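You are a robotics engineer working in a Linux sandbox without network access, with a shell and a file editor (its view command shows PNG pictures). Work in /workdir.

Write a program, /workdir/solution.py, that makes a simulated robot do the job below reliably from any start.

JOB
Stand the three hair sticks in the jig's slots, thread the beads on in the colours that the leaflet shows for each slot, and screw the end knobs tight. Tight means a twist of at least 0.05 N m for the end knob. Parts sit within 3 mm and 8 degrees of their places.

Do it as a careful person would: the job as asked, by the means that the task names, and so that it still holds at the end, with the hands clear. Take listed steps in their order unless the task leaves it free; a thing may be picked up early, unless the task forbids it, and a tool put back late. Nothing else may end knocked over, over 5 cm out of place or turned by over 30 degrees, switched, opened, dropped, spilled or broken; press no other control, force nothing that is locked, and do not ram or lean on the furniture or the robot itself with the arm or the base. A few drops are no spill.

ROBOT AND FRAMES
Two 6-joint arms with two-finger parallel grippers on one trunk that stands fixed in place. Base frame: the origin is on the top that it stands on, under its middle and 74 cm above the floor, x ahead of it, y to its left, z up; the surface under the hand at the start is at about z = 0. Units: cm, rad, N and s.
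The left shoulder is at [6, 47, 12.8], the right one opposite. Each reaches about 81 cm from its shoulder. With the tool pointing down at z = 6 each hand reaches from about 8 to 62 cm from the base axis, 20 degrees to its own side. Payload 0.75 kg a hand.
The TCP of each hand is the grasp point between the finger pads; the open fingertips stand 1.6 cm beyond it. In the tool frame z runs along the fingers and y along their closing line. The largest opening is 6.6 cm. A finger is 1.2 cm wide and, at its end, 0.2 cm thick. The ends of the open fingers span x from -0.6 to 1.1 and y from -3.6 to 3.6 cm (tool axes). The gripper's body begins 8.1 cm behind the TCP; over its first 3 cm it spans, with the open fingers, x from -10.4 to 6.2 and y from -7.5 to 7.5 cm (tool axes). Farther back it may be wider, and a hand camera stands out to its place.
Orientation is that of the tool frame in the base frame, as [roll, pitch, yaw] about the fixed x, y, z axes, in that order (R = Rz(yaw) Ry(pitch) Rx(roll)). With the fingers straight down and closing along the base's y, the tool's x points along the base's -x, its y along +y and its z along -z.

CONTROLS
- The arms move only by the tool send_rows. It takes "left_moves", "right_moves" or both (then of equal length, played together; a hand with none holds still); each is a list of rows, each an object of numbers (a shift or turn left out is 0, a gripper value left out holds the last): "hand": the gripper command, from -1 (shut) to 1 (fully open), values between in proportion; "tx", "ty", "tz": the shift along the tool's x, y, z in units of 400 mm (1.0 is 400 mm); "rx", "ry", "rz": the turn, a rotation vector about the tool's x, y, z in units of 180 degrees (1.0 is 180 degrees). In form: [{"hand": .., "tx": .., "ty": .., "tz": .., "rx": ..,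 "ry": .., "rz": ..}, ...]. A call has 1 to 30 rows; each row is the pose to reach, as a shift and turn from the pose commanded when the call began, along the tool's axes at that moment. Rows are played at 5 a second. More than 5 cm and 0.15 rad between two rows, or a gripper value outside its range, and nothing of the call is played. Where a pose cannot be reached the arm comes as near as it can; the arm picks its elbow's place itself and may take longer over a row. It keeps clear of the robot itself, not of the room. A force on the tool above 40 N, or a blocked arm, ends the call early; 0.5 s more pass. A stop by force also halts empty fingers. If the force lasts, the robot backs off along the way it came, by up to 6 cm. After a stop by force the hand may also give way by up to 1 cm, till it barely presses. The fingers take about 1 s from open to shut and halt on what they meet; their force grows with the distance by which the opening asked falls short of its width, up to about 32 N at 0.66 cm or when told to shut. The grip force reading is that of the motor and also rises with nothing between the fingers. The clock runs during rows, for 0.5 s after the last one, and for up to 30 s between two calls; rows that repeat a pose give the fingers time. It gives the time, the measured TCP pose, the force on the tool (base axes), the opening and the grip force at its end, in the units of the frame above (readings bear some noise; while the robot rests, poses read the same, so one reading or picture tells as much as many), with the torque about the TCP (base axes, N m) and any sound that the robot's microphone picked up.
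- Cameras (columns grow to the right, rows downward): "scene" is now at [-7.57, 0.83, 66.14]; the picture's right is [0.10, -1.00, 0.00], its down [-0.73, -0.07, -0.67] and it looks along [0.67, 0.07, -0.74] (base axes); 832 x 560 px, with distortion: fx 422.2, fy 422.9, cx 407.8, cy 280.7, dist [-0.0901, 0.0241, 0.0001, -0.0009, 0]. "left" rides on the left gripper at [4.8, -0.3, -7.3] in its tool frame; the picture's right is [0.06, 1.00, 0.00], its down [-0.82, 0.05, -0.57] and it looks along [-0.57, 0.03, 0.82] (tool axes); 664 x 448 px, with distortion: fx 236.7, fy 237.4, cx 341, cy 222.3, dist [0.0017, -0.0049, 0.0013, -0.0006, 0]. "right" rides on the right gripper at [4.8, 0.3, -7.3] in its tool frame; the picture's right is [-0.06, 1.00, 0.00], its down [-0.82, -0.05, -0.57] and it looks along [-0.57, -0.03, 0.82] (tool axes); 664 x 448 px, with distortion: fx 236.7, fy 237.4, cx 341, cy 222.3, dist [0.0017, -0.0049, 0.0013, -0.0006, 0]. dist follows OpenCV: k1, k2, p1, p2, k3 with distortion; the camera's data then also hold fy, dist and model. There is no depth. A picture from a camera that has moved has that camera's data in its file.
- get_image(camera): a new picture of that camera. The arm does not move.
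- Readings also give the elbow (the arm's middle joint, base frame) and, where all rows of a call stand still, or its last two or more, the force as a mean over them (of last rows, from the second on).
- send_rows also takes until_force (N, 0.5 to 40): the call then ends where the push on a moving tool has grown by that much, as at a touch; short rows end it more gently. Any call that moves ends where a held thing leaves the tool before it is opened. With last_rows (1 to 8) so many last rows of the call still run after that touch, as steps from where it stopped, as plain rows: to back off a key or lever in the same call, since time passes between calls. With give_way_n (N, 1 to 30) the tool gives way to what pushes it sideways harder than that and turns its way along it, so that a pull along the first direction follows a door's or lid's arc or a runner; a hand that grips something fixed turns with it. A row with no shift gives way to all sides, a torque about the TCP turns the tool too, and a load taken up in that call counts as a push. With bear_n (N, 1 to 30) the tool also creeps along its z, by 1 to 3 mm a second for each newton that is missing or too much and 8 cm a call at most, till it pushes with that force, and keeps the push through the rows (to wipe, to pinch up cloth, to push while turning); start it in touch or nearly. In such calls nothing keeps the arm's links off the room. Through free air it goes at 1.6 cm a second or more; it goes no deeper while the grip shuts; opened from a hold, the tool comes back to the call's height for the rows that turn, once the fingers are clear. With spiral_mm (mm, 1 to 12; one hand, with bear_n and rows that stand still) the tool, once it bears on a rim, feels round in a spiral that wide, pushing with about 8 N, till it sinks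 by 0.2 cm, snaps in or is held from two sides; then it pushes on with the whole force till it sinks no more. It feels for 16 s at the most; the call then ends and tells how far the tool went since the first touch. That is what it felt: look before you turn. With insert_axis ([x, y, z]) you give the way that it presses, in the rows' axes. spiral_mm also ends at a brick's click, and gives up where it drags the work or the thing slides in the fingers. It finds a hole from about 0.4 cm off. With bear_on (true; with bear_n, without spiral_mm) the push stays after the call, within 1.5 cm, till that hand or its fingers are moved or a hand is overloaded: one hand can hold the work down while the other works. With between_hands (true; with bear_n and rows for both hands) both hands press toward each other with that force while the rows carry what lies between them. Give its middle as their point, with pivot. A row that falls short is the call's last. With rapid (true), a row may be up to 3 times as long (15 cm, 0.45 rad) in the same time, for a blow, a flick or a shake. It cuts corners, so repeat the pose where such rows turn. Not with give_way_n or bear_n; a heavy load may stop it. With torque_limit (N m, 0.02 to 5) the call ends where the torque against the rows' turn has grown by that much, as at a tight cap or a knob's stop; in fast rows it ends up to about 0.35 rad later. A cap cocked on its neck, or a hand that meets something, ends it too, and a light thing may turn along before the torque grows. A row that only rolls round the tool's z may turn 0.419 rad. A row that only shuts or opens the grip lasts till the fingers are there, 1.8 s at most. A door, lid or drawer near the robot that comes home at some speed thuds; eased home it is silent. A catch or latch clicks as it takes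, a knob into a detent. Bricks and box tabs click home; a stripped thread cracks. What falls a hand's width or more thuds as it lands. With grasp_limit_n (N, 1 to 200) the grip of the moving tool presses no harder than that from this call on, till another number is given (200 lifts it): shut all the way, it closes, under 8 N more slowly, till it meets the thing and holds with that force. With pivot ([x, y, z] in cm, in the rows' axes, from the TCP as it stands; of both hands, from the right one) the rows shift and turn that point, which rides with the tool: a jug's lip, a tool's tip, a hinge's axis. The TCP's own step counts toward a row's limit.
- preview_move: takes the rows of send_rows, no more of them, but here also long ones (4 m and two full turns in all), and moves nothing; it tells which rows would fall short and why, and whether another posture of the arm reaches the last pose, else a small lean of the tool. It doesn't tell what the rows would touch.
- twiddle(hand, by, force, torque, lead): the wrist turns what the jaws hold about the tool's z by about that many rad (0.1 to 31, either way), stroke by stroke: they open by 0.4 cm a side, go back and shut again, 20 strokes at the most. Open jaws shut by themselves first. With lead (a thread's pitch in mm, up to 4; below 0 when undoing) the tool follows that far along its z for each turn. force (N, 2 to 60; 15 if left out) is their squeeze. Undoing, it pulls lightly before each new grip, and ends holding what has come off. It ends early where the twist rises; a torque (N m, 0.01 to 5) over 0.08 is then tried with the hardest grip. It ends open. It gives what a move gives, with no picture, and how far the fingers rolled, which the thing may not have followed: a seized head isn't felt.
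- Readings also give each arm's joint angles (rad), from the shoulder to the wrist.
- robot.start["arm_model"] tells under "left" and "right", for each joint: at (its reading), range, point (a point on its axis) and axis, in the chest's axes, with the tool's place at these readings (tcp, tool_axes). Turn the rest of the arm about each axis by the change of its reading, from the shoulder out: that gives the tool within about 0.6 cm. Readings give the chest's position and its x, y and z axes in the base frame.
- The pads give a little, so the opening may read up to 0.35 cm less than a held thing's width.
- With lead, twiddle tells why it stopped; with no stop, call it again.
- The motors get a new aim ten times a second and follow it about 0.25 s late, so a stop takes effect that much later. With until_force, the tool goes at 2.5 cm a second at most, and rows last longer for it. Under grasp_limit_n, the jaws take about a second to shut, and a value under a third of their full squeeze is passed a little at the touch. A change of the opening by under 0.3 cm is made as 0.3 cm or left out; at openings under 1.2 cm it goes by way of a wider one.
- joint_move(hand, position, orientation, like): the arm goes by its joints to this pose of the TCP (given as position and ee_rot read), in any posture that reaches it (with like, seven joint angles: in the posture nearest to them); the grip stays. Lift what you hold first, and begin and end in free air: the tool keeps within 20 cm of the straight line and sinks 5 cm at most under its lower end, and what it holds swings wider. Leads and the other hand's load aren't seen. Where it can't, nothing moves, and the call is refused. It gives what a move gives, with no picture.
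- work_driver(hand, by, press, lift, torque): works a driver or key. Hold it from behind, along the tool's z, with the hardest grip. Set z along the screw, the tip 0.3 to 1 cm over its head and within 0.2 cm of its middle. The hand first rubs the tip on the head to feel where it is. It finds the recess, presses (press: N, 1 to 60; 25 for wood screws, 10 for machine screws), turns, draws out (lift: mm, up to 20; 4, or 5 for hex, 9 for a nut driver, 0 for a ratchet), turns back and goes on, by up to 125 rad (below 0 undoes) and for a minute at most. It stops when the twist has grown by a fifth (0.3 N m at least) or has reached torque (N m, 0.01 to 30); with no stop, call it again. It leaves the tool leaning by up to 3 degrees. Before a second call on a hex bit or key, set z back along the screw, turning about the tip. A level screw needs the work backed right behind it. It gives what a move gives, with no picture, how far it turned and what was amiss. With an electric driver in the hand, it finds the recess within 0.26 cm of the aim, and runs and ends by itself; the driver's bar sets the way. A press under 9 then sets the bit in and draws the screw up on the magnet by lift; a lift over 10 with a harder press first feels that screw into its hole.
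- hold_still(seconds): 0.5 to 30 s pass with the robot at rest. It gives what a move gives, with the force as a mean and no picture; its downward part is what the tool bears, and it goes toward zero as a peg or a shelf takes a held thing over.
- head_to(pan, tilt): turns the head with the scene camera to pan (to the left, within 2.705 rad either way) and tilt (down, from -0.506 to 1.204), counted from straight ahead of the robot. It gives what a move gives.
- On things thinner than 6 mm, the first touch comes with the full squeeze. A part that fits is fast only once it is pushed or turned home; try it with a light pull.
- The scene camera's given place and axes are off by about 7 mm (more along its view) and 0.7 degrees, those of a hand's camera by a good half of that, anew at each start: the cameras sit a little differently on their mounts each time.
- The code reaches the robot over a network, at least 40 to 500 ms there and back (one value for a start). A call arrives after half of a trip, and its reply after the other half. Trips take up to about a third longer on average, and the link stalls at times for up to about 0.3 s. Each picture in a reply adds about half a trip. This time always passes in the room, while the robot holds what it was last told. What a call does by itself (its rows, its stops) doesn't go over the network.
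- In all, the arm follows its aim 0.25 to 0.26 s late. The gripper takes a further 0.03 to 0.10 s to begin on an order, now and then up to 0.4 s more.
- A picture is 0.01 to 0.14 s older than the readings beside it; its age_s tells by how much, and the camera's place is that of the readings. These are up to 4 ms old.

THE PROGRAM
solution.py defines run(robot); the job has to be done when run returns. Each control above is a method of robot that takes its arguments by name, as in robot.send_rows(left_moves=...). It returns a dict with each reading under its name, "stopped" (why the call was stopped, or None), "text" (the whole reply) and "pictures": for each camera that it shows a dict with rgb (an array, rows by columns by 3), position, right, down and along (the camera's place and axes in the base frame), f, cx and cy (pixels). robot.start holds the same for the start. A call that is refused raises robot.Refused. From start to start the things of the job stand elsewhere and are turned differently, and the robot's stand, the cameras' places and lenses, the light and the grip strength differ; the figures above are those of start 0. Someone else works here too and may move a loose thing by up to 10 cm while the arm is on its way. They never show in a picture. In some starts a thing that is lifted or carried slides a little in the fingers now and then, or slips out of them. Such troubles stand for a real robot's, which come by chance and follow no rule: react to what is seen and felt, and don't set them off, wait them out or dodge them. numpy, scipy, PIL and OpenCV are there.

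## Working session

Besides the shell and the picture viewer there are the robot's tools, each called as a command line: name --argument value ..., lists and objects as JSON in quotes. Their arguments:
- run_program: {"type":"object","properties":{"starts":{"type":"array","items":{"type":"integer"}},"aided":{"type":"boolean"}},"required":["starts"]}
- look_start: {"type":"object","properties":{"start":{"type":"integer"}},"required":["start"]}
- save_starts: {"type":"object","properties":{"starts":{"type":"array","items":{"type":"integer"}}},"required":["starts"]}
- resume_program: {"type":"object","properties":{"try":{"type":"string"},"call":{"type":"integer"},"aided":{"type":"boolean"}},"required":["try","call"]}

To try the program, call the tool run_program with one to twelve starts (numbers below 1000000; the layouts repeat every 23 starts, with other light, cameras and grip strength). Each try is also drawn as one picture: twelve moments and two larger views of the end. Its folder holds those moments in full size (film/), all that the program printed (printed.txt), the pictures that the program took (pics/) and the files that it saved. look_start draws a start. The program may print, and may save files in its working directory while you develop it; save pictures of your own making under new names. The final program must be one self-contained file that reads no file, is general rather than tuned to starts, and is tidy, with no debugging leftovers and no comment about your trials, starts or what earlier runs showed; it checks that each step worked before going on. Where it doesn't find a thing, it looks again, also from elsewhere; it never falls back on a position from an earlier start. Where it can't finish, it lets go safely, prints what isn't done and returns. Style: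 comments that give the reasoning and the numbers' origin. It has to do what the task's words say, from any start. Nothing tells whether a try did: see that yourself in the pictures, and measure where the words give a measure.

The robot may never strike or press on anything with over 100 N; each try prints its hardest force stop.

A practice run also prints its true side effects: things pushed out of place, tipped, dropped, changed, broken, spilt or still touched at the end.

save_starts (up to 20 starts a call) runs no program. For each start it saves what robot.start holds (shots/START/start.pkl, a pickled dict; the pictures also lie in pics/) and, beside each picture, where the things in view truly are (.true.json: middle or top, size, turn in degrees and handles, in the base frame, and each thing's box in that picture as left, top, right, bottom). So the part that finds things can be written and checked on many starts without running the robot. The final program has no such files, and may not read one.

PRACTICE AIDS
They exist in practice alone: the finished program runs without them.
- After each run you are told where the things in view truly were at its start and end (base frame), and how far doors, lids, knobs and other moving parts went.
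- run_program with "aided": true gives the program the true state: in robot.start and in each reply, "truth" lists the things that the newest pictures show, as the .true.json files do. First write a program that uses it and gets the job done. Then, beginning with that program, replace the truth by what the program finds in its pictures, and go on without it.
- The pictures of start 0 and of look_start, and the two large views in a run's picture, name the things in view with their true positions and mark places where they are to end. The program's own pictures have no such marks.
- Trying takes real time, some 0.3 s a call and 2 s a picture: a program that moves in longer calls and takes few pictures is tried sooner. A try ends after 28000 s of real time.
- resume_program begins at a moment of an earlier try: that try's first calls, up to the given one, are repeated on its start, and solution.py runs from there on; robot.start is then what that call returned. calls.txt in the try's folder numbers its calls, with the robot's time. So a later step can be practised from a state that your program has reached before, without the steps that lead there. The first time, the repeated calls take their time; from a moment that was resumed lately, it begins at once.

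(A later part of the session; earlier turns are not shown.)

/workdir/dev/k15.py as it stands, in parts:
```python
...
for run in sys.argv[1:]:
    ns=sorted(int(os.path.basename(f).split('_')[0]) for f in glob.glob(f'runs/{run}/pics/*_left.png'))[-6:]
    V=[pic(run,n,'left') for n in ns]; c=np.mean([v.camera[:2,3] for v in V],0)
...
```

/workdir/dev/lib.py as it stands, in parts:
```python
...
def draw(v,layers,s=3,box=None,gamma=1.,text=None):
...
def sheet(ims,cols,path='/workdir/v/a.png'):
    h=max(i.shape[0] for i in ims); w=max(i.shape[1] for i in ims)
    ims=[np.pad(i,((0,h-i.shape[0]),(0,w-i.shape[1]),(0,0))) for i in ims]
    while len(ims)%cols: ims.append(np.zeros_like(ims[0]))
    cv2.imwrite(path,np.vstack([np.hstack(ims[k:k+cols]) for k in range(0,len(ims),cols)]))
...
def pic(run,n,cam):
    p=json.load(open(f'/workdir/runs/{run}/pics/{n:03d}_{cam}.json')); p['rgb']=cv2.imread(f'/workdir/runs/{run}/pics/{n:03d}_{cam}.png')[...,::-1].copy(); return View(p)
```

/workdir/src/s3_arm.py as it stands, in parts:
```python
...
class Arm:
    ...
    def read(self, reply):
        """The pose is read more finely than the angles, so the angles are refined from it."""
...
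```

View /workdir/v/a.png

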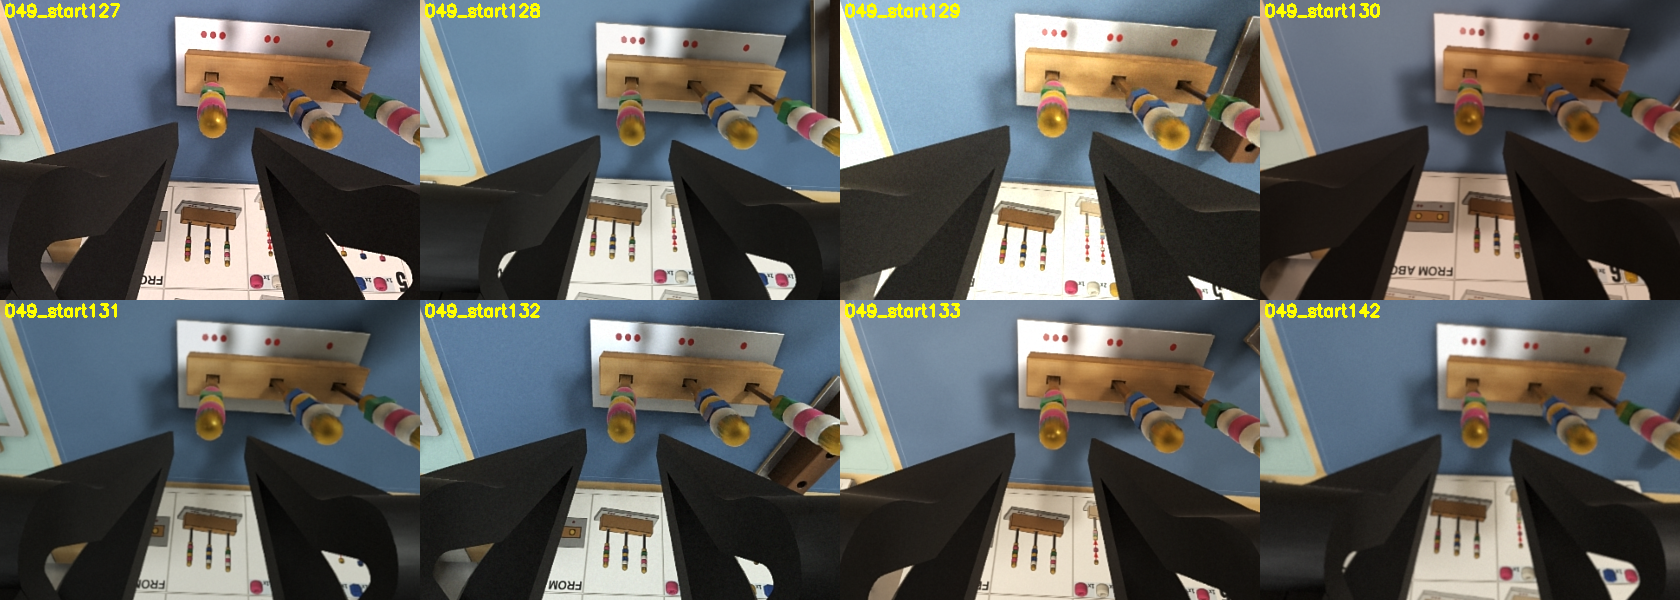

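run_program --starts '[134,135,136,137,138,139,140,141,147,148]'

```text
start 134: the program ran to its end; ended at 1511 s after 950 calls; force stops 0; side effects: none; picture: runs/050_start134/film.png
truly, at the start (base frame, cm): hair stick middle [33.4, 38.0, 8.6], turned -68.0 degrees; green bead middle [15.5, 22.4, 0.6], turned -134.0 degrees; white bead middle [17.5, 37.4, 0.6], turned 118.0 degrees; pink bead middle [36.5, -9.2, 0.6], turned -111.0 degrees; white bead middle [26.2, 0.4, 0.6], turned 99.0 degrees; hair stick middle [38.0, 38.2, 8.6], turned -133.0 degrees; blue bead middle [26.8, 36.0, 0.6], turned -91.0 degrees; yellow bead middle [27.2, -6.2, 0.6], turned 1.0 degrees; blue bead middle [45.5, 4.1, 0.6], turned 95.0 degrees; white bead middle [11.9, -3.5, 0.6], turned -29.0 degrees; hair stick middle [42.9, 38.0, 8.6], turned -23.0 degrees; pink bead middle [25.4, 24.1, 0.6], turned -151.0 degrees; green bead middle [18.2, 5.9, 0.6], turned 163.0 degrees; yellow bead middle [28.6, 31.8, 0.6], turned 13.0 degrees; pink bead middle [13.7, 16.0, 0.6], turned 93.0 degrees; end knob middle [33.0, -2.8, 0.7], turned -83.0 degrees
truly, at the end (base frame, cm): hair stick middle [33.0, 11.2, 9.0], turned -91.0 degrees; green bead middle [33.1, 11.2, 13.2], turned -79.0 degrees; white bead middle [33.1, 22.9, 15.6], turned -154.0 degrees; pink bead middle [33.1, 22.9, 14.4], turned -65.0 degrees; white bead middle [33.1, 22.9, 13.2], turned 150.0 degrees; hair stick middle [33.1, 17.1, 9.0], turned -90.0 degrees; blue bead middle [33.1, 17.0, 12.0], turned -120.0 degrees; yellow bead middle [33.1, 11.2, 14.4], turned 122.0 degrees; blue bead middle [33.1, 17.0, 14.4], turned -62.0 degrees; white bead middle [33.1, 17.0, 15.6], turned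 12.0 degrees; hair stick middle [33.0, 22.9, 9.0], turned -92.0 degrees; pink bead middle [33.1, 11.2, 12.0], turned -17.0 degrees; green bead middle [33.1, 22.9, 12.0], turned -92.0 degrees; yellow bead middle [33.1, 17.0, 13.2], turned 41.0 degrees; pink bead middle [33.1, 11.2, 15.6], turned 161.0 degrees; end knob middle [33.1, 17.0, 16.9], turned -35.0 degrees
The job is done.

start 135: the program ran to its end; ended at 1536 s after 956 calls; force stops 0; side effects: none; picture: runs/050_start135/film.png
truly, at the start (base frame, cm): hair stick middle [29.3, 39.4, 8.6], turned -61.0 degrees; green bead middle [14.2, 3.4, 0.6], turned 154.0 degrees; white bead middle [48.8, 46.5, 0.6], turned -150.0 degrees; pink bead middle [38.8, -2.7, 0.6], turned 149.0 degrees; white bead middle [17.7, 17.9, 0.6], turned 145.0 degrees; hair stick middle [33.8, 40.1, 8.6], turned -126.0 degrees; blue bead middle [43.5, 18.0, 0.6], turned 159.0 degrees; yellow bead middle [32.2, -3.3, 0.6], turned 53.0 degrees; blue bead middle [45.8, 25.0, 0.6], turned -75.0 degrees; white bead middle [54.2, -9.3, 0.6], turned 103.0 degrees; hair stick middle [38.7, 40.5, 8.6], turned -16.0 degrees; pink bead middle [39.6, 34.0, 0.6], turned -107.0 degrees; green bead middle [23.4, 25.0, 0.6], turned 16.0 degrees; yellow bead middle [16.8, 29.1, 0.6], turned 116.0 degrees; pink bead middle [44.7, 12.3, 0.6], turned 167.0 degrees; end knob middle [32.4, 2.4, 0.7], turned -54.0 degrees
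truly, at the end (base frame, cm): hair stick middle [33.0, 11.2, 9.0], turned -90.0 degrees; green bead middle [33.1, 11.2, 13.2], turned 174.0 degrees; white bead middle [32.9, 17.0, 15.6], turned -150.0 degrees; pink bead middle [33.0, 11.2, 15.6], turned -167.0 degrees; white bead middle [33.1, 22.8, 13.2], turned -168.0 degrees; hair stick middle [33.0, 17.0, 9.0], turned -88.0 degrees; blue bead middle [32.9, 17.0, 14.4], turned -121.0 degrees; yellow bead middle [33.1, 11.2, 14.4], turned 106.0 degrees; blue bead middle [33.0, 17.0, 12.0], turned 119.0 degrees; white bead middle [33.1, 22.8, 15.6], turned -147.0 degrees; hair stick middle [33.0, 22.8, 9.0], turned -93.0 degrees; pink bead middle [33.1, 11.2, 12.0], turned -94.0 degrees; green bead middle [33.0, 22.8, 12.0], turned -1.0 degrees; yellow bead middle [32.9, 17.0, 13.2], turned 175.0 degrees; pink bead middle [33.1, 22.8, 14.4], turned -114.0 degrees; end knob middle [33.0, 22.8, 16.9], turned -5.0 degrees
The job is done.

start 136: the program ran to its end; ended at 838 s after 468 calls; force stops 0; side effects: none; picture: runs/050_start136/film.png
truly, at the start (base frame, cm): hair stick middle [35.4, 42.8, 8.6], turned -49.0 degrees; green bead middle [18.8, -0.7, 0.6], turned -62.0 degrees; white bead middle [34.8, 30.6, 0.6], turned -21.0 degrees; pink bead middle [43.3, 5.5, 0.6], turned -3.0 degrees; white bead middle [24.1, 2.8, 0.6], turned -178.0 degrees; hair stick middle [39.7, 44.4, 8.6], turned -114.0 degrees; blue bead middle [24.0, 9.0, 0.6], turned -148.0 degrees; yellow bead middle [17.7, -5.7, 0.6], turned -11.0 degrees; blue bead middle [40.9, 9.1, 0.6], turned -63.0 degrees; white bead middle [43.5, 1.6, 0.6], turned -176.0 degrees; hair stick middle [44.4, 45.9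, 8.6], turned -4.0 degrees; pink bead middle [28.7, 41.3, 0.6], turned 55.0 degrees; green bead middle [21.1, 19.0, 0.6], turned -78.0 degrees; yellow bead middle [20.5, 28.7, 0.6], turned 173.0 degrees; pink bead middle [13.4, 17.5, 0.6], turned -100.0 degrees; end knob middle [27.6, 1.1, 0.7], turned -76.0 degrees
truly, at the end (base frame, cm): hair stick middle [33.1, 11.1, 9.0], turned -89.0 degrees; green bead middle [18.8, -0.7, 0.6], turned -62.0 degrees; white bead middle [34.8, 30.6, 0.6], turned -21.0 degrees; pink bead middle [43.3, 5.5, 0.6], turned -3.0 degrees; white bead middle [24.1, 2.8, 0.6], turned -178.0 degrees; hair stick middle [35.6, 43.2, 8.6], turned -161.0 degrees; blue bead middle [24.0, 9.0, 0.6], turned -148.0 degrees; yellow bead middle [17.7, -5.7, 0.6], turned -11.0 degrees; blue bead middle [40.9, 9.1, 0.6], turned -63.0 degrees; white bead middle [43.5, 1.6, 0.6], turned -176.0 degrees; hair stick middle [43.5, 47.2, 8.6], turned 6.0 degrees; pink bead middle [28.7, 41.3, 0.6], turned 55.0 degrees; green bead middle [21.1, 19.0, 0.6], turned -78.0 degrees; yellow bead middle [20.5, 28.7, 0.6], turned 173.0 degrees; pink bead middle [13.4, 17.5, 0.6], turned -100.0 degrees; end knob middle [27.6, 1.1, 0.7], turned -76.0 degrees
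While trying to stand a stick in slot 2: the blade did not go into the slot.
While trying to stand a stick in slot 2: the blade was not made out.
While trying to stand a stick in slot 2: the fingers missed the stick's collar.
While trying to stand a stick in slot 2: the fingers missed the stick's collar.
While trying to stand a stick in slot 2: the fingers missed the stick's collar.
While trying to stand a stick in slot 2: the fingers missed the stick's collar.
While trying to stand a stick in slot 2: the fingers missed the stick's collar.
Gave up: the fallen stick was not found.
Not done: stand a stick in slot 2; stand a stick in slot 1; thread bead 1 in slot 1; thread bead 1 in slot 2; thread bead 1 in slot 3; thread bead 2 in slot 1; thread bead 2 in slot 2; thread bead 2 in slot 3; thread bead 3 in slot 1; thread bead 3 in slot 2; thread bead 3 in slot 3; thread bead 4 in slot 1; thread bead 4 in slot 2; thread bead 4 in slot 3; screw the knob tight in slot 1; screw the knob tight in slot 2; screw the knob tight in slot 3; set the sticks upright in their slots

start 137: the program ran to its end; ended at 1688 s after 943 calls; force stops 0; side effects: none; picture: runs/050_start137/film.png
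truly, at the start (base frame, cm): hair stick middle [28.8, 36.0, 8.6], turned -63.0 degrees; green bead middle [11.3, 18.3, 0.6], turned 142.0 degrees; white bead middle [21.8, 29.0, 0.6], turned -41.0 degrees; pink bead middle [28.2, 3.1, 0.6], turned 138.0 degrees; white bead middle [6.4, 34.2, 0.6], turned 37.0 degrees; hair stick middle [33.3, 36.5, 8.6], turned -128.0 degrees; blue bead middle [45.6, 11.9, 0.6], turned -137.0 degrees; yellow bead middle [20.4, -2.5, 0.6], turned -113.0 degrees; blue bead middle [44.2, 33.0, 0.6], turned -160.0 degrees; white bead middle [41.7, -5.3, 0.6], turned -70.0 degrees; hair stick middle [38.2, 36.9, 8.6], turned -18.0 degrees; pink bead middle [7.1, 19.2, 0.6], turned -35.0 degrees; green bead middle [25.5, 25.1, 0.6], turned -11.0 degrees; yellow bead middle [10.8, 26.1, 0.6], turned 44.0 degrees; pink bead middle [16.5, 8.3, 0.6], turned 24.0 degrees; end knob middle [43.2, 22.3, 0.7], turned -178.0 degrees
truly, at the end (base frame, cm): hair stick middle [33.0, 11.2, 9.0], turned -90.0 degrees; green bead middle [32.9, 22.7, 12.0], turned -161.0 degrees; white bead middle [32.8, 22.8, 15.6], turned 7.0 degrees; pink bead middle [32.8, 22.8, 14.4], turned -164.0 degrees; white bead middle [33.2, 17.0, 15.6], turned 115.0 degrees; hair stick middle [33.1, 17.0, 9.0], turned -90.0 degrees; blue bead middle [33.1, 17.1, 14.4], turned -63.0 degrees; yellow bead middle [33.1, 17.0, 13.2], turned -27.0 degrees; blue bead middle [33.1, 17.0, 12.0], turned -117.0 degrees; white bead middle [32.8, 22.8, 13.2], turned 140.0 degrees; hair stick middle [32.9, 22.8, 9.0], turned -91.0 degrees; pink bead middle [33.1, 11.2, 12.0], turned 46.0 degrees; green bead middle [33.0, 11.2, 13.2], turned 101.0 degrees; yellow bead middle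 [33.0, 11.2, 14.4], turned 120.0 degrees; pink bead middle [33.0, 11.3, 15.6], turned 67.0 degrees; end knob middle [33.1, 17.1, 16.9], turned -167.0 degrees
While trying to thread bead 1 in slot 3: the bead did not slide down the pin.
The job is done.

start 138: the program ran to its end; ended at 1842 s after 1022 calls; force stops 0; side effects: none; picture: runs/050_start138/film.png
truly, at the start (base frame, cm): hair stick middle [29.3, 40.2, 8.6], turned -66.0 degrees; green bead middle [36.2, 2.2, 0.6], turned 155.0 degrees; white bead middle [45.8, 31.3, 0.6], turned -161.0 degrees; pink bead middle [44.6, -0.5, 0.6], turned -46.0 degrees; white bead middle [45.9, 35.8, 0.6], turned 124.0 degrees; hair stick middle [33.8, 40.5, 8.6], turned -131.0 degrees; blue bead middle [25.3, 8.1, 0.6], turned -64.0 degrees; yellow bead middle [39.9, -8.3, 0.6], turned -71.0 degrees; blue bead middle [32.2, 32.1, 0.6], turned 19.0 degrees; white bead middle [48.4, -10.3, 0.6], turned -110.0 degrees; hair stick middle [38.8, 40.6, 8.6], turned -21.0 degrees; pink bead middle [44.8, 40.0, 0.6], turned 142.0 degrees; green bead middle [40.5, 14.0, 0.6], turned -53.0 degrees; yellow bead middle [41.8, 9.2, 0.6], turned 57.0 degrees; pink bead middle [28.4, -2.7, 0.6], turned -164.0 degrees; end knob middle [31.8, -1.7, 0.7], turned -160.0 degrees
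truly, at the end (base frame, cm): hair stick middle [32.9, 11.2, 9.0], turned -90.0 degrees; green bead middle [32.9, 22.8, 12.0], turned 178.0 degrees; white bead middle [32.9, 22.8, 13.2], turned -106.0 degrees; pink bead middle [32.8, 22.8, 14.4], turned -70.0 degrees; white bead middle [32.8, 22.8, 15.6], turned 177.0 degrees; hair stick middle [33.0, 17.0, 9.0], turned -92.0 degrees; blue bead middle [32.9, 16.9, 14.4], turned -5.0 degrees; yellow bead middle [32.9, 11.2, 14.4], turned 45.0 degrees; blue bead middle [33.0, 16.9, 12.0], turned 59.0 degrees; white bead middle [32.9, 16.9, 15.6], turned 69.0 degrees; hair stick middle [32.9, 22.8, 9.0], turned 90.0 degrees; pink bead middle [32.9, 11.2, 12.0], turned 122.0 degrees; green bead middle [32.9, 11.2, 13.2], turned -88.0 degrees; yellow bead middle [32.9, 16.9, 13.2], turned 98.0 degrees; pink bead middle [32.8, 11.1, 15.6], turned -173.0 degrees; end knob middle [32.9, 22.8, 16.9], turned -112.0 degrees
While trying to thread bead 3 in slot 2: the blue part is no longer in place.
The job is done.

start 139: the program ran to its end; ended at 1703 s after 989 calls; force stops 0; side effects: none; picture: runs/050_start139/film.png
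truly, at the start (base frame, cm): hair stick middle [28.7, 40.4, 8.6], turned -67.0 degrees; green bead middle [29.7, -8.6, 0.6], turned 159.0 degrees; white bead middle [34.3, 33.4, 0.6], turned 71.0 degrees; pink bead middle [26.9, -4.0, 0.6], turned 169.0 degrees; white bead middle [45.5, 40.6, 0.6], turned -120.0 degrees; hair stick middle [33.3, 40.6, 8.6], turned -132.0 degrees; blue bead middle [24.1, 16.4, 0.6], turned -117.0 degrees; yellow bead middle [38.5, -1.7, 0.6], turned 146.0 degrees; blue bead middle [24.1, 27.7, 0.6], turned 27.0 degrees; white bead middle [33.8, -7.1, 0.6], turned -178.0 degrees; hair stick middle [38.2, 40.5, 8.6], turned -22.0 degrees; pink bead middle [34.3, 47.1, 0.6], turned -3.0 degrees; green bead middle [43.4, 13.1, 0.6], turned -30.0 degrees; yellow bead middle [13.8, 35.1, 0.6], turned 158.0 degrees; pink bead middle [18.9, 29.5, 0.6], turned 41.0 degrees; end knob middle [46.6, 8.8, 0.7], turned -61.0 degrees
truly, at the end (base frame, cm): hair stick middle [33.0, 11.2, 9.0], turned -91.0 degrees; green bead middle [33.1, 11.2, 13.2], turned -180.0 degrees; white bead middle [32.8, 22.8, 15.6], turned 100.0 degrees; pink bead middle [32.8, 22.8, 14.4], turned -134.0 degrees; white bead middle [32.9, 22.9, 13.2], turned -127.0 degrees; hair stick middle [33.0, 17.0, 9.0], turned -90.0 degrees; blue bead middle [33.0, 16.9, 14.4], turned -63.0 degrees; yellow bead middle [33.0, 16.9, 13.2], turned -58.0 degrees; blue bead middle [33.0, 16.9, 12.0], turned 180.0 degrees; white bead middle [32.9, 16.9, 15.6], turned -49.0 degrees; hair stick middle [32.9, 22.8, 9.0], turned 89.0 degrees; pink bead middle [33.1, 11.2, 15.6], turned -51.0 degrees; green bead middle [32.9, 22.9, 12.0], turned -1.0 degrees; yellow bead middle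 [33.1, 11.2, 14.4], turned 163.0 degrees; pink bead middle [33.1, 11.2, 12.0], turned 120.0 degrees; end knob middle [33.0, 16.9, 16.9], turned 18.0 degrees
While trying to thread bead 3 in slot 2: the blue part is no longer in place.
The job is done.

start 140: the program ran to its end; ended at 1638 s after 1010 calls; force stops 0; side effects: none; picture: runs/050_start140/film.png
truly, at the start (base frame, cm): hair stick middle [38.3, 36.4, 8.6], turned -93.0 degrees; green bead middle [49.6, -0.8, 0.6], turned 63.0 degrees; white bead middle [24.4, 22.1, 0.6], turned -114.0 degrees; pink bead middle [42.0, -0.4, 0.6], turned 134.0 degrees; white bead middle [28.3, 18.6, 0.6], turned 84.0 degrees; hair stick middle [42.4, 34.6, 8.6], turned -158.0 degrees; blue bead middle [49.1, 3.4, 0.6], turned -91.0 degrees; yellow bead middle [28.2, -3.8, 0.6], turned -51.0 degrees; blue bead middle [30.1, 40.1, 0.6], turned -25.0 degrees; white bead middle [41.2, -7.5, 0.6], turned -85.0 degrees; hair stick middle [46.8, 32.4, 8.6], turned -48.0 degrees; pink bead middle [22.4, 13.5, 0.6], turned 87.0 degrees; green bead middle [30.6, 25.0, 0.6], turned -133.0 degrees; yellow bead middle [17.0, 20.9, 0.6], turned -35.0 degrees; pink bead middle [46.8, 14.4, 0.6], turned -41.0 degrees; end knob middle [48.0, 8.0, 0.7], turned -85.0 degrees
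truly, at the end (base frame, cm): hair stick middle [37.9, 11.2, 9.0], turned -93.0 degrees; green bead middle [38.1, 22.8, 12.0], turned -95.0 degrees; white bead middle [38.0, 22.9, 15.6], turned -107.0 degrees; pink bead middle [38.1, 22.8, 14.4], turned 129.0 degrees; white bead middle [38.1, 22.8, 13.2], turned 143.0 degrees; hair stick middle [38.0, 17.0, 9.0], turned -91.0 degrees; blue bead middle [38.1, 16.9, 12.0], turned -60.0 degrees; yellow bead middle [38.1, 16.9, 13.2], turned 9.0 degrees; blue bead middle [38.1, 17.0, 14.4], turned -3.0 degrees; white bead middle [38.1, 17.0, 15.6], turned 178.0 degrees; hair stick middle [38.0, 22.8, 9.0], turned -91.0 degrees; pink bead middle [37.9, 11.3, 15.6], turned 139.0 degrees; green bead middle [37.9, 11.3, 13.2], turned -79.0 degrees; yellow bead middle [37.9, 11.3, 14.4], turned 14.0 degrees; pink bead middle [38.0, 11.2, 12.0], turned -14.0 degrees; end knob middle [38.1, 17.0, 16.9], turned -52.0 degrees
The job is done.

start 141: the program ran to its end; ended at 1799 s after 1047 calls; force stops 0; side effects: none; picture: runs/050_start141/film.png
truly, at the start (base frame, cm): hair stick middle [33.9, 39.5, 8.6], turned -70.0 degrees; green bead middle [53.2, -7.5, 0.6], turned 172.0 degrees; white bead middle [25.3, 31.6, 0.6], turned -149.0 degrees; pink bead middle [50.4, -0.6, 0.6], turned 169.0 degrees; white bead middle [49.8, 32.5, 0.6], turned 58.0 degrees; hair stick middle [38.5, 39.5, 8.6], turned -135.0 degrees; blue bead middle [19.3, 19.2, 0.6], turned 137.0 degrees; yellow bead middle [21.0, 5.3, 0.6], turned 48.0 degrees; blue bead middle [26.8, 25.5, 0.6], turned 172.0 degrees; white bead middle [27.3, -3.2, 0.6], turned -167.0 degrees; hair stick middle [43.4, 39.1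, 8.6], turned -25.0 degrees; pink bead middle [49.9, 19.4, 0.6], turned 44.0 degrees; green bead middle [33.6, 0.9, 0.6], turned 114.0 degrees; yellow bead middle [19.9, 36.7, 0.6], turned 167.0 degrees; pink bead middle [47.9, 23.2, 0.6], turned 58.0 degrees; end knob middle [50.2, 15.3, 0.7], turned -63.0 degrees
truly, at the end (base frame, cm): hair stick middle [37.9, 11.2, 9.0], turned -90.0 degrees; green bead middle [37.9, 11.1, 13.2], turned 13.0 degrees; white bead middle [38.0, 22.8, 15.6], turned -109.0 degrees; pink bead middle [37.9, 11.1, 15.6], turned -68.0 degrees; white bead middle [37.9, 22.7, 13.2], turned 116.0 degrees; hair stick middle [37.9, 17.0, 9.0], turned -90.0 degrees; blue bead middle [37.8, 17.0, 14.4], turned 179.0 degrees; yellow bead middle [37.9, 11.2, 14.4], turned 122.0 degrees; blue bead middle [37.9, 17.0, 12.0], turned -121.0 degrees; white bead middle [37.8, 17.0, 15.6], turned -108.0 degrees; hair stick middle [38.0, 22.8, 9.0], turned -91.0 degrees; pink bead middle [37.9, 22.7, 14.4], turned 99.0 degrees; green bead middle [37.9, 22.7, 12.0], turned 177.0 degrees; yellow bead middle [37.8, 17.0, 13.2], turned 169.0 degrees; pink bead middle [37.9, 11.2, 12.0], turned 95.0 degrees; end knob middle [37.8, 17.0, 16.9], turned -13.0 degrees
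The job is done.

start 147: the program ran to its end; ended at 2103 s after 1027 calls; force stops 0; side effects: none; picture: runs/050_start147/film.png
truly, at the start (base frame, cm): hair stick middle [26.5, 32.0, 8.6], turned -58.0 degrees; green bead middle [45.8, 9.9, 0.6], turned 22.0 degrees; white bead middle [29.4, 41.8, 0.6], turned -162.0 degrees; pink bead middle [33.7, 2.6, 0.6], turned 165.0 degrees; white bead middle [41.0, 47.3, 0.6], turned 36.0 degrees; hair stick middle [31.0, 32.9, 8.6], turned -123.0 degrees; blue bead middle [28.0, 16.0, 0.6], turned 137.0 degrees; yellow bead middle [38.3, -4.1, 0.6], turned 142.0 degrees; blue bead middle [15.4, 11.2, 0.6], turned 150.0 degrees; white bead middle [54.4, -13.7, 0.6], turned 73.0 degrees; hair stick middle [35.8, 33.6, 8.6], turned -13.0 degrees; pink bead middle [19.6, 20.2, 0.6], turned -116.0 degrees; green bead middle [50.2, 27.1, 0.6], turned -59.0 degrees; yellow bead middle [23.7, 14.9, 0.6], turned -46.0 degrees; pink bead middle [45.3, 27.4, 0.6], turned -5.0 degrees; end knob middle [46.0, 21.9, 0.7], turned -23.0 degrees
truly, at the end (base frame, cm): hair stick middle [37.9, 11.2, 9.0], turned -91.0 degrees; green bead middle [38.0, 22.8, 12.0], turned 2.0 degrees; white bead middle [37.9, 22.9, 15.6], turned -151.0 degrees; pink bead middle [37.9, 22.9, 14.4], turned -121.0 degrees; white bead middle [38.0, 22.9, 13.2], turned 35.0 degrees; hair stick middle [37.9, 17.0, 9.0], turned -89.0 degrees; blue bead middle [37.9, 17.0, 12.0], turned -58.0 degrees; yellow bead middle [37.9, 11.3, 14.4], turned -140.0 degrees; blue bead middle [37.9, 17.0, 14.4], turned -122.0 degrees; white bead middle [37.9, 17.0, 15.6], turned 119.0 degrees; hair stick middle [38.0, 22.8, 9.0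], turned -89.0 degrees; pink bead middle [37.9, 11.3, 15.6], turned -64.0 degrees; green bead middle [37.9, 11.3, 13.2], turned 175.0 degrees; yellow bead middle [37.8, 17.0, 13.2], turned 11.0 degrees; pink bead middle [37.9, 11.3, 12.0], turned 1.0 degrees; end knob middle [37.9, 17.0, 16.9], turned -64.0 degrees
The job is done.

start 148: the program ran to its end; ended at 1485 s after 911 calls; force stops 0; side effects: none; picture: runs/050_start148/film.png
truly, at the start (base frame, cm): hair stick middle [31.8, 38.9, 8.6], turned -73.0 degrees; green bead middle [19.3, 10.7, 0.6], turned -105.0 degrees; white bead middle [24.3, 32.6, 0.6], turned 6.0 degrees; pink bead middle [23.8, 10.0, 0.6], turned 124.0 degrees; white bead middle [20.8, 22.1, 0.6], turned -109.0 degrees; hair stick middle [36.4, 38.6, 8.6], turned -138.0 degrees; blue bead middle [22.2, 3.4, 0.6], turned -52.0 degrees; yellow bead middle [28.2, -3.4, 0.6], turned -15.0 degrees; blue bead middle [35.7, 30.7, 0.6], turned 50.0 degrees; white bead middle [35.2, -1.7, 0.6], turned 126.0 degrees; hair stick middle [41.2, 38.0, 8.6], turned -28.0 degrees; pink bead middle [13.4, 21.7, 0.6], turned 161.0 degrees; green bead middle [26.0, 3.9, 0.6], turned 75.0 degrees; yellow bead middle [19.5, 36.3, 0.6], turned 124.0 degrees; pink bead middle [9.5, 24.8, 0.6], turned -54.0 degrees; end knob middle [37.8, 3.8, 0.7], turned -108.0 degrees
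truly, at the end (base frame, cm): hair stick middle [33.0, 11.2, 9.0], turned -91.0 degrees; green bead middle [33.1, 11.2, 13.2], turned -3.0 degrees; white bead middle [33.0, 22.8, 15.6], turned 49.0 degrees; pink bead middle [33.1, 11.1, 12.0], turned 150.0 degrees; white bead middle [33.0, 16.9, 15.6], turned -57.0 degrees; hair stick middle [33.0, 17.0, 9.0], turned -91.0 degrees; blue bead middle [33.0, 16.9, 14.4], turned -20.0 degrees; yellow bead middle [33.1, 11.1, 14.4], turned 40.0 degrees; blue bead middle [33.0, 16.9, 12.0], turned 121.0 degrees; white bead middle [33.0, 22.7, 13.2], turned 167.0 degrees; hair stick middle [33.0, 22.8, 9.0], turned -90.0 degrees; pink bead middle [33.1, 11.1, 15.6], turned -128.0 degrees; green bead middle [33.0, 22.8, 12.0], turned -95.0 degrees; yellow bead middle [33.0, 16.9, 13.2], turned 135.0 degrees; pink bead middle [33.0, 22.7, 14.4], turned 53.0 degrees; end knob middle [33.0, 22.8, 16.9], turned -60.0 degrees
The job is done.
```

View /workdir/runs/050_start136/film.png

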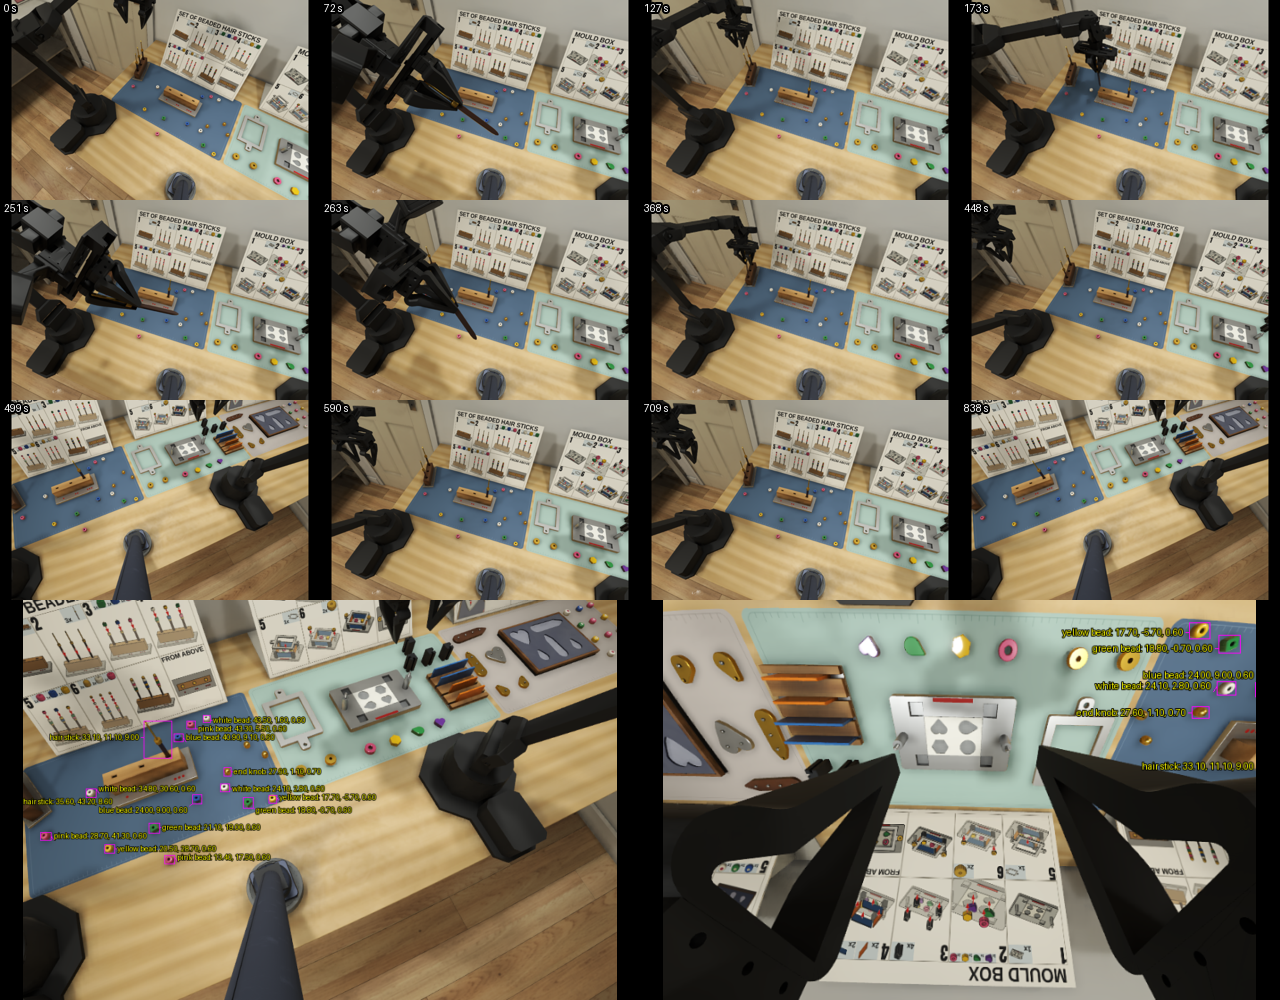

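```bash
cd /workdir; cat src/s8b_fallen.py; ls runs/050_start136/pics | grep left.png | sed 's/_left.png//' | tr '\n' ' '
```

```text
# ---------------------------------------------------------------- a stick that has fallen

def find_lying(view, tall_things, area):
    """Looks for a thin line of a stick's length with a brass collar and pin, as if it lay on the table.

    The blade is dark or glares, so it counts by differing from the ground on both its sides.
    Gives a score to 1, the collar's place and the direction from there to the blade's point."""
    top, seen = open_table(view, tall_things, 0.5, area)
    root, yellow = blurred(np.sqrt(top + 8), 0.5), np.float32(-tones(top)[..., 1])
    yellower = cv2.morphologyEx(yellow, cv2.MORPH_TOPHAT, np.ones((11, 11)))
    brass = np.float32(np.clip(np.minimum(yellower, yellow) / 0.35, 0, 1))
    collar, pin = blurred(brass * seen, 1.5), blurred(cv2.dilate(brass, np.ones((3, 3))), 1)
    best = 0, None, None
    for yaw in np.radians(range(0, 180, 2)):
        along, across = turn(yaw * UP).T[:2] / CELL
        ridge = np.minimum(*(norm(root - shifted(root, side * across)) for side in (-0.7, 0.7)))
        ridge = blurred(ridge ** 2 / (ridge ** 2 + 1.5) * seen, 0.7)
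        for way in (along, -along):
            line = [shifted(ridge, k * way) for k in (-4.5, -3, 8.4, 1.3, 3, 4.5, 6, 7.2)]
            beyond = (shifted(ridge, -7.5 * way) + shifted(ridge, 12 * way)) / 2
            colours = 1 + sum(shifted(pin, -k * way) - shifted(brass, (k + 0.5) * way) / 2 for k in (2, 4))
            score = collar * (np.mean(line, 0) + np.min(line[3:], 0)) / 2 * (1 - beyond) * colours / 3
            if score.max() > best[0]:
                i, j = np.unravel_index(score.argmax(), score.shape)
                best = score.max(), np.array([area[0] + i * CELL, area[2] + j * CELL, 0.5]), unit(way)
    return best


def triangulate(eyes, collars, ways):
    """The collar is where the two rays to it meet; the stick lies in both planes through it and an eye."""
    rays = unit(collars - eyes)
    across = np.eye(3) - rays[:, :, None] * rays[:, None]
    collar = np.linalg.solve(across.sum(0), np.einsum("nij,nj->i", across, eyes))
    way = unit(np.cross(*np.cross(rays, ways)))
    way *= np.sign(way @ ways[0])
    if collar[2] < 1.2:                     # within the rays' error of the table: it lies flat
        collar, way = collars.mean(0) + 0.08 * UP, ways.mean(0)
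    return pose(swing(UP, -way), collar) @ pose(position=(0, 0, -COLLAR))


def find_hole(view, mouth):
    """The rack's hole, a dark disc 1 cm wide, within 1 cm of where it is expected."""
    spots = mouth + level_shifts(1, 0.04)
    inner, outer = (np.log(sample(view.image, view.project(spots[:, None] + ring(radius, 0, 12)))[..., 0] + 10)
                    for radius in (0.4, 0.62))
    score = np.tanh(np.maximum(outer - inner, 0) / 0.6).mean(1)
    note("hole", score.max(), spots[score.argmax()] - mouth)
    return spots[score.argmax()] if score.max() > 0.5 else mouth        # a straight edge scores under a half


class Rescue:
    """Takes up a stick that has fallen and stands it in the rack again, whose round holes take it any way round."""

    def __init__(self, sticks):
        self.sticks, self.bench, self.arm, self.room = sticks, sticks.bench, sticks.arm, sticks.room

    def locate(self):
        """Searches for the stick, then looks at it from either side, as it may lie across something."""
        bench, arm = self.bench, self.arm
        self.room.things.pop("fallen", None)
        tall = self.room.fixtures(*self.room.ledges)
        for view in filter(None, bench.searches()):
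            score, collar, way = find_lying(view, tall, WORK_AREA)
            note("lying", score, collar, way)
            sightings = []
            for side in (-4, 4, 0) if score > 0.38 else ():
                outward = heading(collar - arm.shoulder)
                view = bench.look_at(arm, collar + 2 * way + side * np.cross(UP, way), 26,
                                     outward + wrap(heading(way) + np.pi / 2 - outward, np.pi) + np.pi * (side == 0))
                score, *found = find_lying(view, tall, around(collar, 17)) if view else (0,)
                note("  near", score, *found)
                if score > 0.35 and found[1] @ way > 0.7 and norm(found[0] - collar) < 8:
                    sightings.append((view.camera[:3, 3], *found))
                if len(sightings) == 2:
                    stick = triangulate(*map(np.array, zip(*sightings)))
                    self.room.things["fallen"] = stick_line(stick)
                    return stick
        raise Lost("the fallen stick was not found")

    @staticmethod
    def grasp(stick, along, flip, tilt):
        """The height of a stick that leans on something is known to 0.8 only, so the fingers go that much deeper."""
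        middle = apply(stick, (0, 0, along))
        return fingertip_grasp(middle, np.clip(middle[2], 0.7, 1.5), heading(stick[:, 2]) + flip, tilt)

    def gap(self, tools, without=()):
        path = [self.arm.solve(tool) for tool in tools]
        return -1 if any(q is None for q in path) else self.room.clearance(self.arm, path, 2.6, (), without)

    def turn_over(self, held):
        """The hole's frame, turned to where the slanting hand has the most room; None if there is none.

        Only with the collar between the fingers and the pin on its side does the camera show the hole."""
        def room_at(frame):
            high, low = (moved(frame, height * UP) @ inverse(held) for height in (6, -3))
            return self.gap([high, low, back(low, 5)])

        if held[0, 2] < -0.2 or norm(apply(held, (0, 0, COLLAR))[:2]) > 1.2:
            return None
        frame = max((pose(turn(yaw * UP), self.sticks.home) for yaw in np.radians(range(0, 360, 15))), key=room_at)
        return frame if room_at(frame) > 1 else None

    def plan(self, stick, final):
        """A grasp that is clear. A final one slants towards the point far enough to stand the stick up."""
        if final:
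            ways = [(COLLAR, np.pi, tilt) for tilt in (0.58, 0.45, 0.3)]
        else:
            ways = itertools.product((COLLAR, 11.8, 13.5, 7.5, 6), (0, np.pi), TILTS)
        for way in ways:
            tool = self.grasp(stick, *way)
            if self.gap([back(tool, distance) for distance in (0, 3, 6)], ["fallen"]) > 0.25:
                if not final or self.turn_over(inverse(tool) @ stick) is not None:
                    return way
        return None

    def take(self, stick):
        bench, arm, sticks = self.bench, self.arm, self.sticks
        way = self.plan(stick, True) or self.plan(stick, False)
        if way is None:
            raise Trouble("the fallen stick is out of reach")
        bench.travel(arm, back(self.grasp(stick, *way), 6), 2.6)
        arm.go(back(self.grasp(stick, *way), 3), speed=1.2)
        stick = sticks.sight(stick, 0.8)
        tool = self.grasp(stick, *way)
        arm.reach(back(tool, 1.1), 0.2)
        arm.reach(tool, (0.2, 0.2, 0.13), 0.4)
        held = inverse(arm.tool()) @ stick
        arm.grip(0, grasp_limit_n=200)
        note("fallen grip", way, arm.width, arm.squeeze)
        if not arm.holds():
            arm.grip(2.6)
            arm.go(back(tool, 6), speed=1.5)
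            raise Trouble("the fingers missed the fallen stick")
        del self.room.things["fallen"]
        sticks.hold(held)
        arm.follow(self.room.lift(arm, arm.q, 22), speed=2, free=False)

    def lay_down(self):
        """Lays the stick on free ground, turned so that a final grasp fits."""
        bench, arm, held = self.bench, self.arm, self.sticks.held
        tilt = np.clip(wrap(np.arctan2(-held[2, 2], held[0, 2]), np.pi), min(TILTS), max(TILTS))
        for spot, yaw in itertools.product(bench.free_spots(arm, 2.5), np.radians(range(0, 360, 30))):
            tool = pointing_down(np.r_[spot, 0], yaw, tilt)
            lowest = min(apply(tool @ held, np.vstack([BLADE, *BRASS_WORK]))[:, 2].min(),
                         apply(tool, finger_corners(0, 1)[:2])[:, 2].min())
            tool = moved(tool, (0.1 - lowest) * UP)
            if (self.room.floor_gap(stick_line(tool @ held)) > 1.8 and self.gap([tool, back(tool, 5)]) > 0.5
                    and self.plan(tool @ held, True)):
                bench.travel(arm, moved(tool, 5 * UP))
                arm.go(moved(tool, 1.2 * UP), speed=1.2)
                arm.reach(tool, 0.2, 0.4)
                self.sticks.release()
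                self.room.things["fallen"] = stick_line(tool @ held)
                arm.go(back(tool, 5), speed=1.5)
                return
        raise Trouble("there is no room to lay the stick down")

    def put_back(self, frame):
        """Turns the hand till the stick hangs upright, and lowers the point into the hole that the camera shows.

        The hole takes the point from 0.4 cm off. A miss turns the stick in the fingers, so it is sighted anew."""
        bench, arm, sticks = self.bench, self.arm, self.sticks

        def at(height):
            return moved(frame, height * UP) @ inverse(sticks.held)

        for aside in np.vstack([np.zeros(3), ring(0.4, 0, 6)]):
            bench.travel(arm, at(6))
            view = bench.look(arm)
            sticks.hold(sticks.fit_held([view]))
            frame[:3, 3] = find_hole(view, sticks.home) + aside
            arm.go(at(1.8), speed=1)
            arm.reach(at(0.7), 0.15)
            for height in (-0.5, -1, -1.6, -2.3, -3):
                arm.go(at(height), speed=0.5, free=False)
                note("  hole", aside[:2], height, arm.tool()[:3, 3] - at(height)[:3, 3])
                if arm.tool()[2, 3] - at(height)[2, 3] > 0.3 - 0.07 * height:
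                    break
            else:
                point = (inverse(frame) @ arm.tool() @ sticks.fit_held([bench.look(arm)]))[:3, 3]
                note("  point", point)
                if norm(point[:2]) < 0.7 and point[2] < -2:
                    sticks.release()
                    arm.go(back(arm.tool(), 5), speed=1.5)
                    return
            arm.go(moved(arm.tool(), (at(3)[2, 3] - arm.tool()[2, 3]) * UP), speed=1, free=False)
        raise Trouble("the stick did not go into the rack")

    def to_rack(self):
        """From the table or from the hand. An awkward grasp only serves to lay the stick down better."""
        for _ in range(3):
            if self.sticks.held is None:
                self.take(self.locate())
            frame = self.turn_over(self.sticks.held)
            try:
                if frame is not None and self.arm.holds(1.2):
                    return self.put_back(frame)
            except Trouble:
                if not self.arm.holds():
                    raise
            self.lay_down()
        raise Trouble("the fallen stick could not be taken well")
000 001 014 017 020 022 025 027 030 033 035 038 041 077 080 082 084 087 089 093 105 110 113 116 151 153 155 158 160 162 165 199 204 206 208 210 212 215 244 252 262 270 279 288 292 295 303 305 308 316 318 321 329 331 334 342 344 347 355 357 362 364 367 373 375 378 384 386 388 390 393 395 397 400 402 405 407 409 412 414 420 422 425 430 432 435 440 442 444 446 448 451 453 455 457 459 464 466 469 474 476 479 484 486 488 490 493 496 499 501 503 505 507 509 
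```

```bash
cd /workdir; python - <<'E'
exec(open('dev/lib.py').read())
ims=[draw(pic('050_start136',n,'left'),[],.95,(190,20,500,330),text=str(n)) for n in (113,116,151,158,162,165,199,204,210,215,244,252,262,270,279,288,292,295,303,305)]
sheet(ims,5)
E
sed -n 160,300p runs/050_start136/calls.txt | awk '{printf "%s:%s%s ",$1,$2,($4=="get_image"?"i":"")}'
```

```text
160:205.2 161:206.6 162:208.1 163:209.7 164:211.4 165:213.0 166:214.4 167:215.7 168:217.0 169:218.6 170:220.1 171:221.8 172:223.8 173:226.1 174:226.3i 175:228.6 176:230.3 177:232.4 178:232.6i 179:234.2 180:234.4i 181:235.9 182:236.1i 183:237.5 184:237.8i 185:239.2 186:239.4i 187:240.8 188:241.1i 189:243.3 190:243.5i 191:248.5 192:250.5 193:250.7i 194:252.0 195:252.2i 196:253.5 197:253.7i 198:255.0 199:255.2i 200:256.4 201:256.7i 202:258.0 203:258.2i 204:259.5 205:259.7i 206:261.0 207:261.2i 208:262.5 209:262.7i 210:263.9 211:264.2i 212:265.4 213:265.7i 214:266.9 215:267.2i 216:272.9 217:273.1i 218:275.3 219:277.0 220:278.7 221:280.1 222:282.0 223:283.3 224:283.5i 225:286.0 226:287.5 227:288.8 228:290.6 229:292.1 230:293.6 231:295.5 232:296.9 233:297.1i 234:299.5 235:301.0 236:302.7 237:304.1 238:305.6 239:307.7 240:309.0 241:309.3i 242:311.7 243:313.2 244:315.0 245:316.3 246:317.8 247:320.0 248:321.3 249:321.6i 250:323.9 251:325.4 252:327.2 253:328.5 254:330.1 255:331.6 256:333.1 257:333.3i 258:335.8 259:337.7 260:340.1 261:340.3i 262:341.8 263:343.7 264:343.9i 265:345.8 266:347.3 267:348.8 268:350.6 269:353.3 270:356.5 271:356.8i 272:360.1 273:360.3i 274:362.0 275:363.9 276:364.1i 277:366.0 278:367.6 279:369.1 280:371.4 281:374.2 282:377.3 283:377.6i 284:380.9 285:381.3i 286:382.9 287:384.9 288:385.1i 289:387.2 290:388.7 291:390.3 292:392.6 293:395.4 294:398.5 295:398.7i 296:402.0 297:402.2i 298:403.9 299:405.8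 300:406.1i 
```

View /workdir/v/a.png

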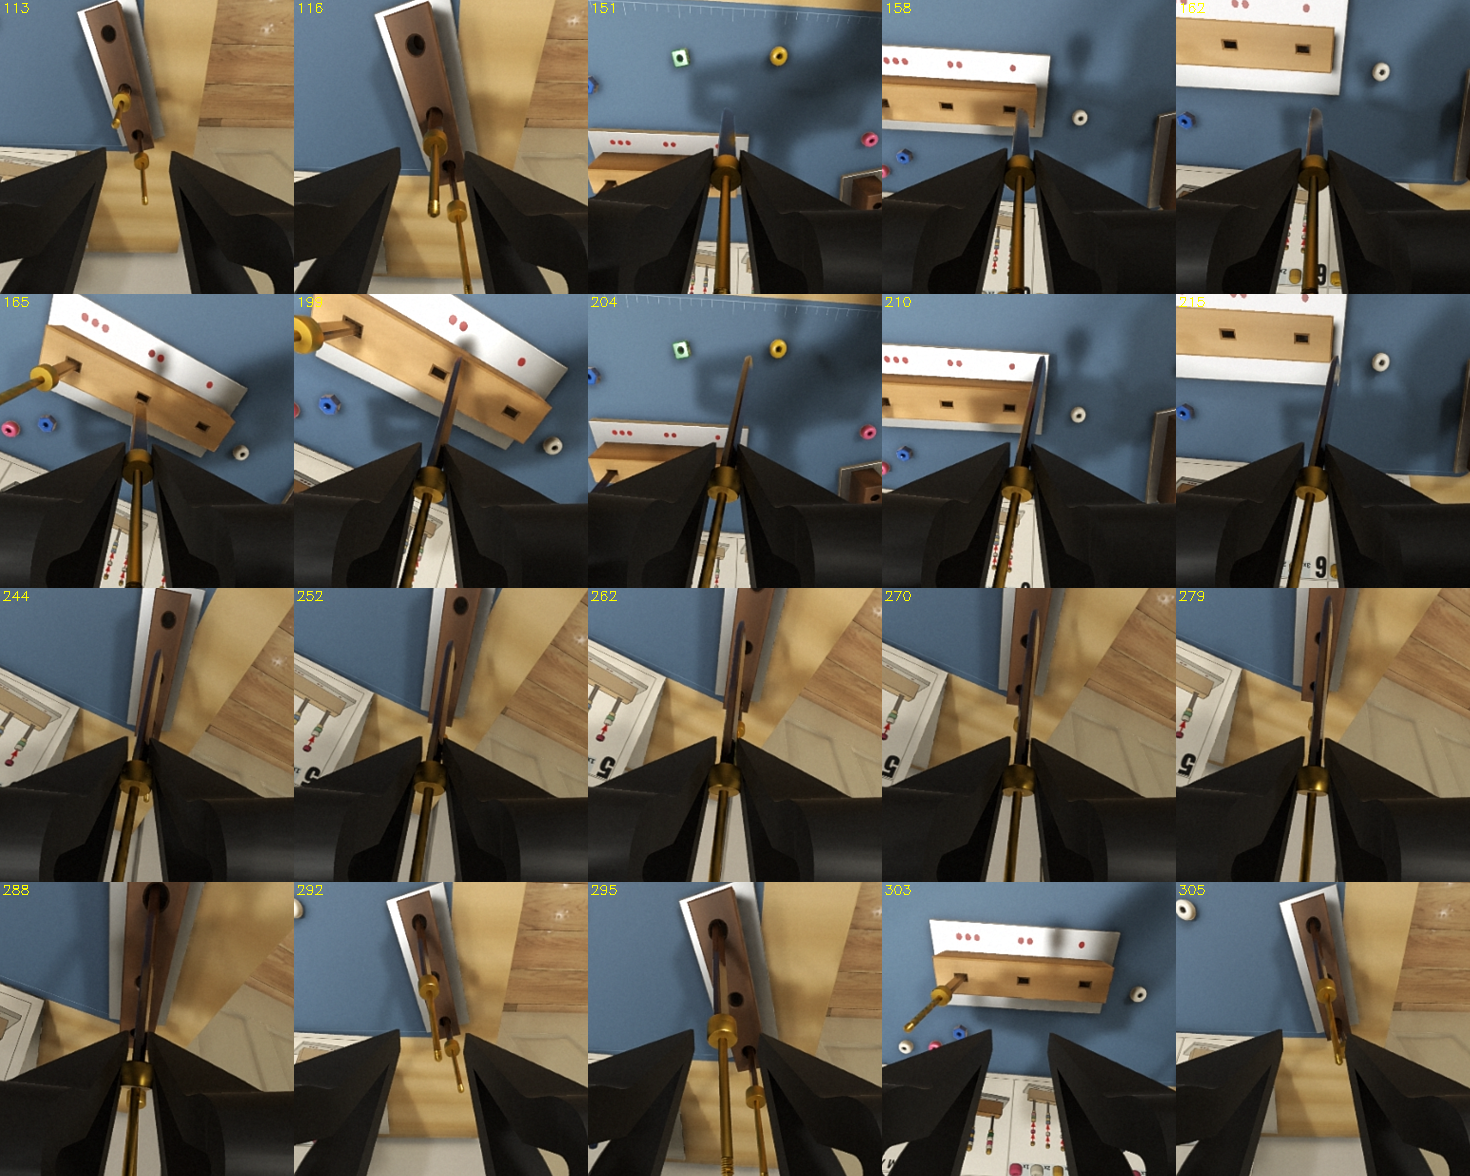

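save_starts --starts '[136]'

```text
shots/136: start.pkl, pics/000_scene.true.json, pics/000_right.true.json, pics/000_left.true.json
```

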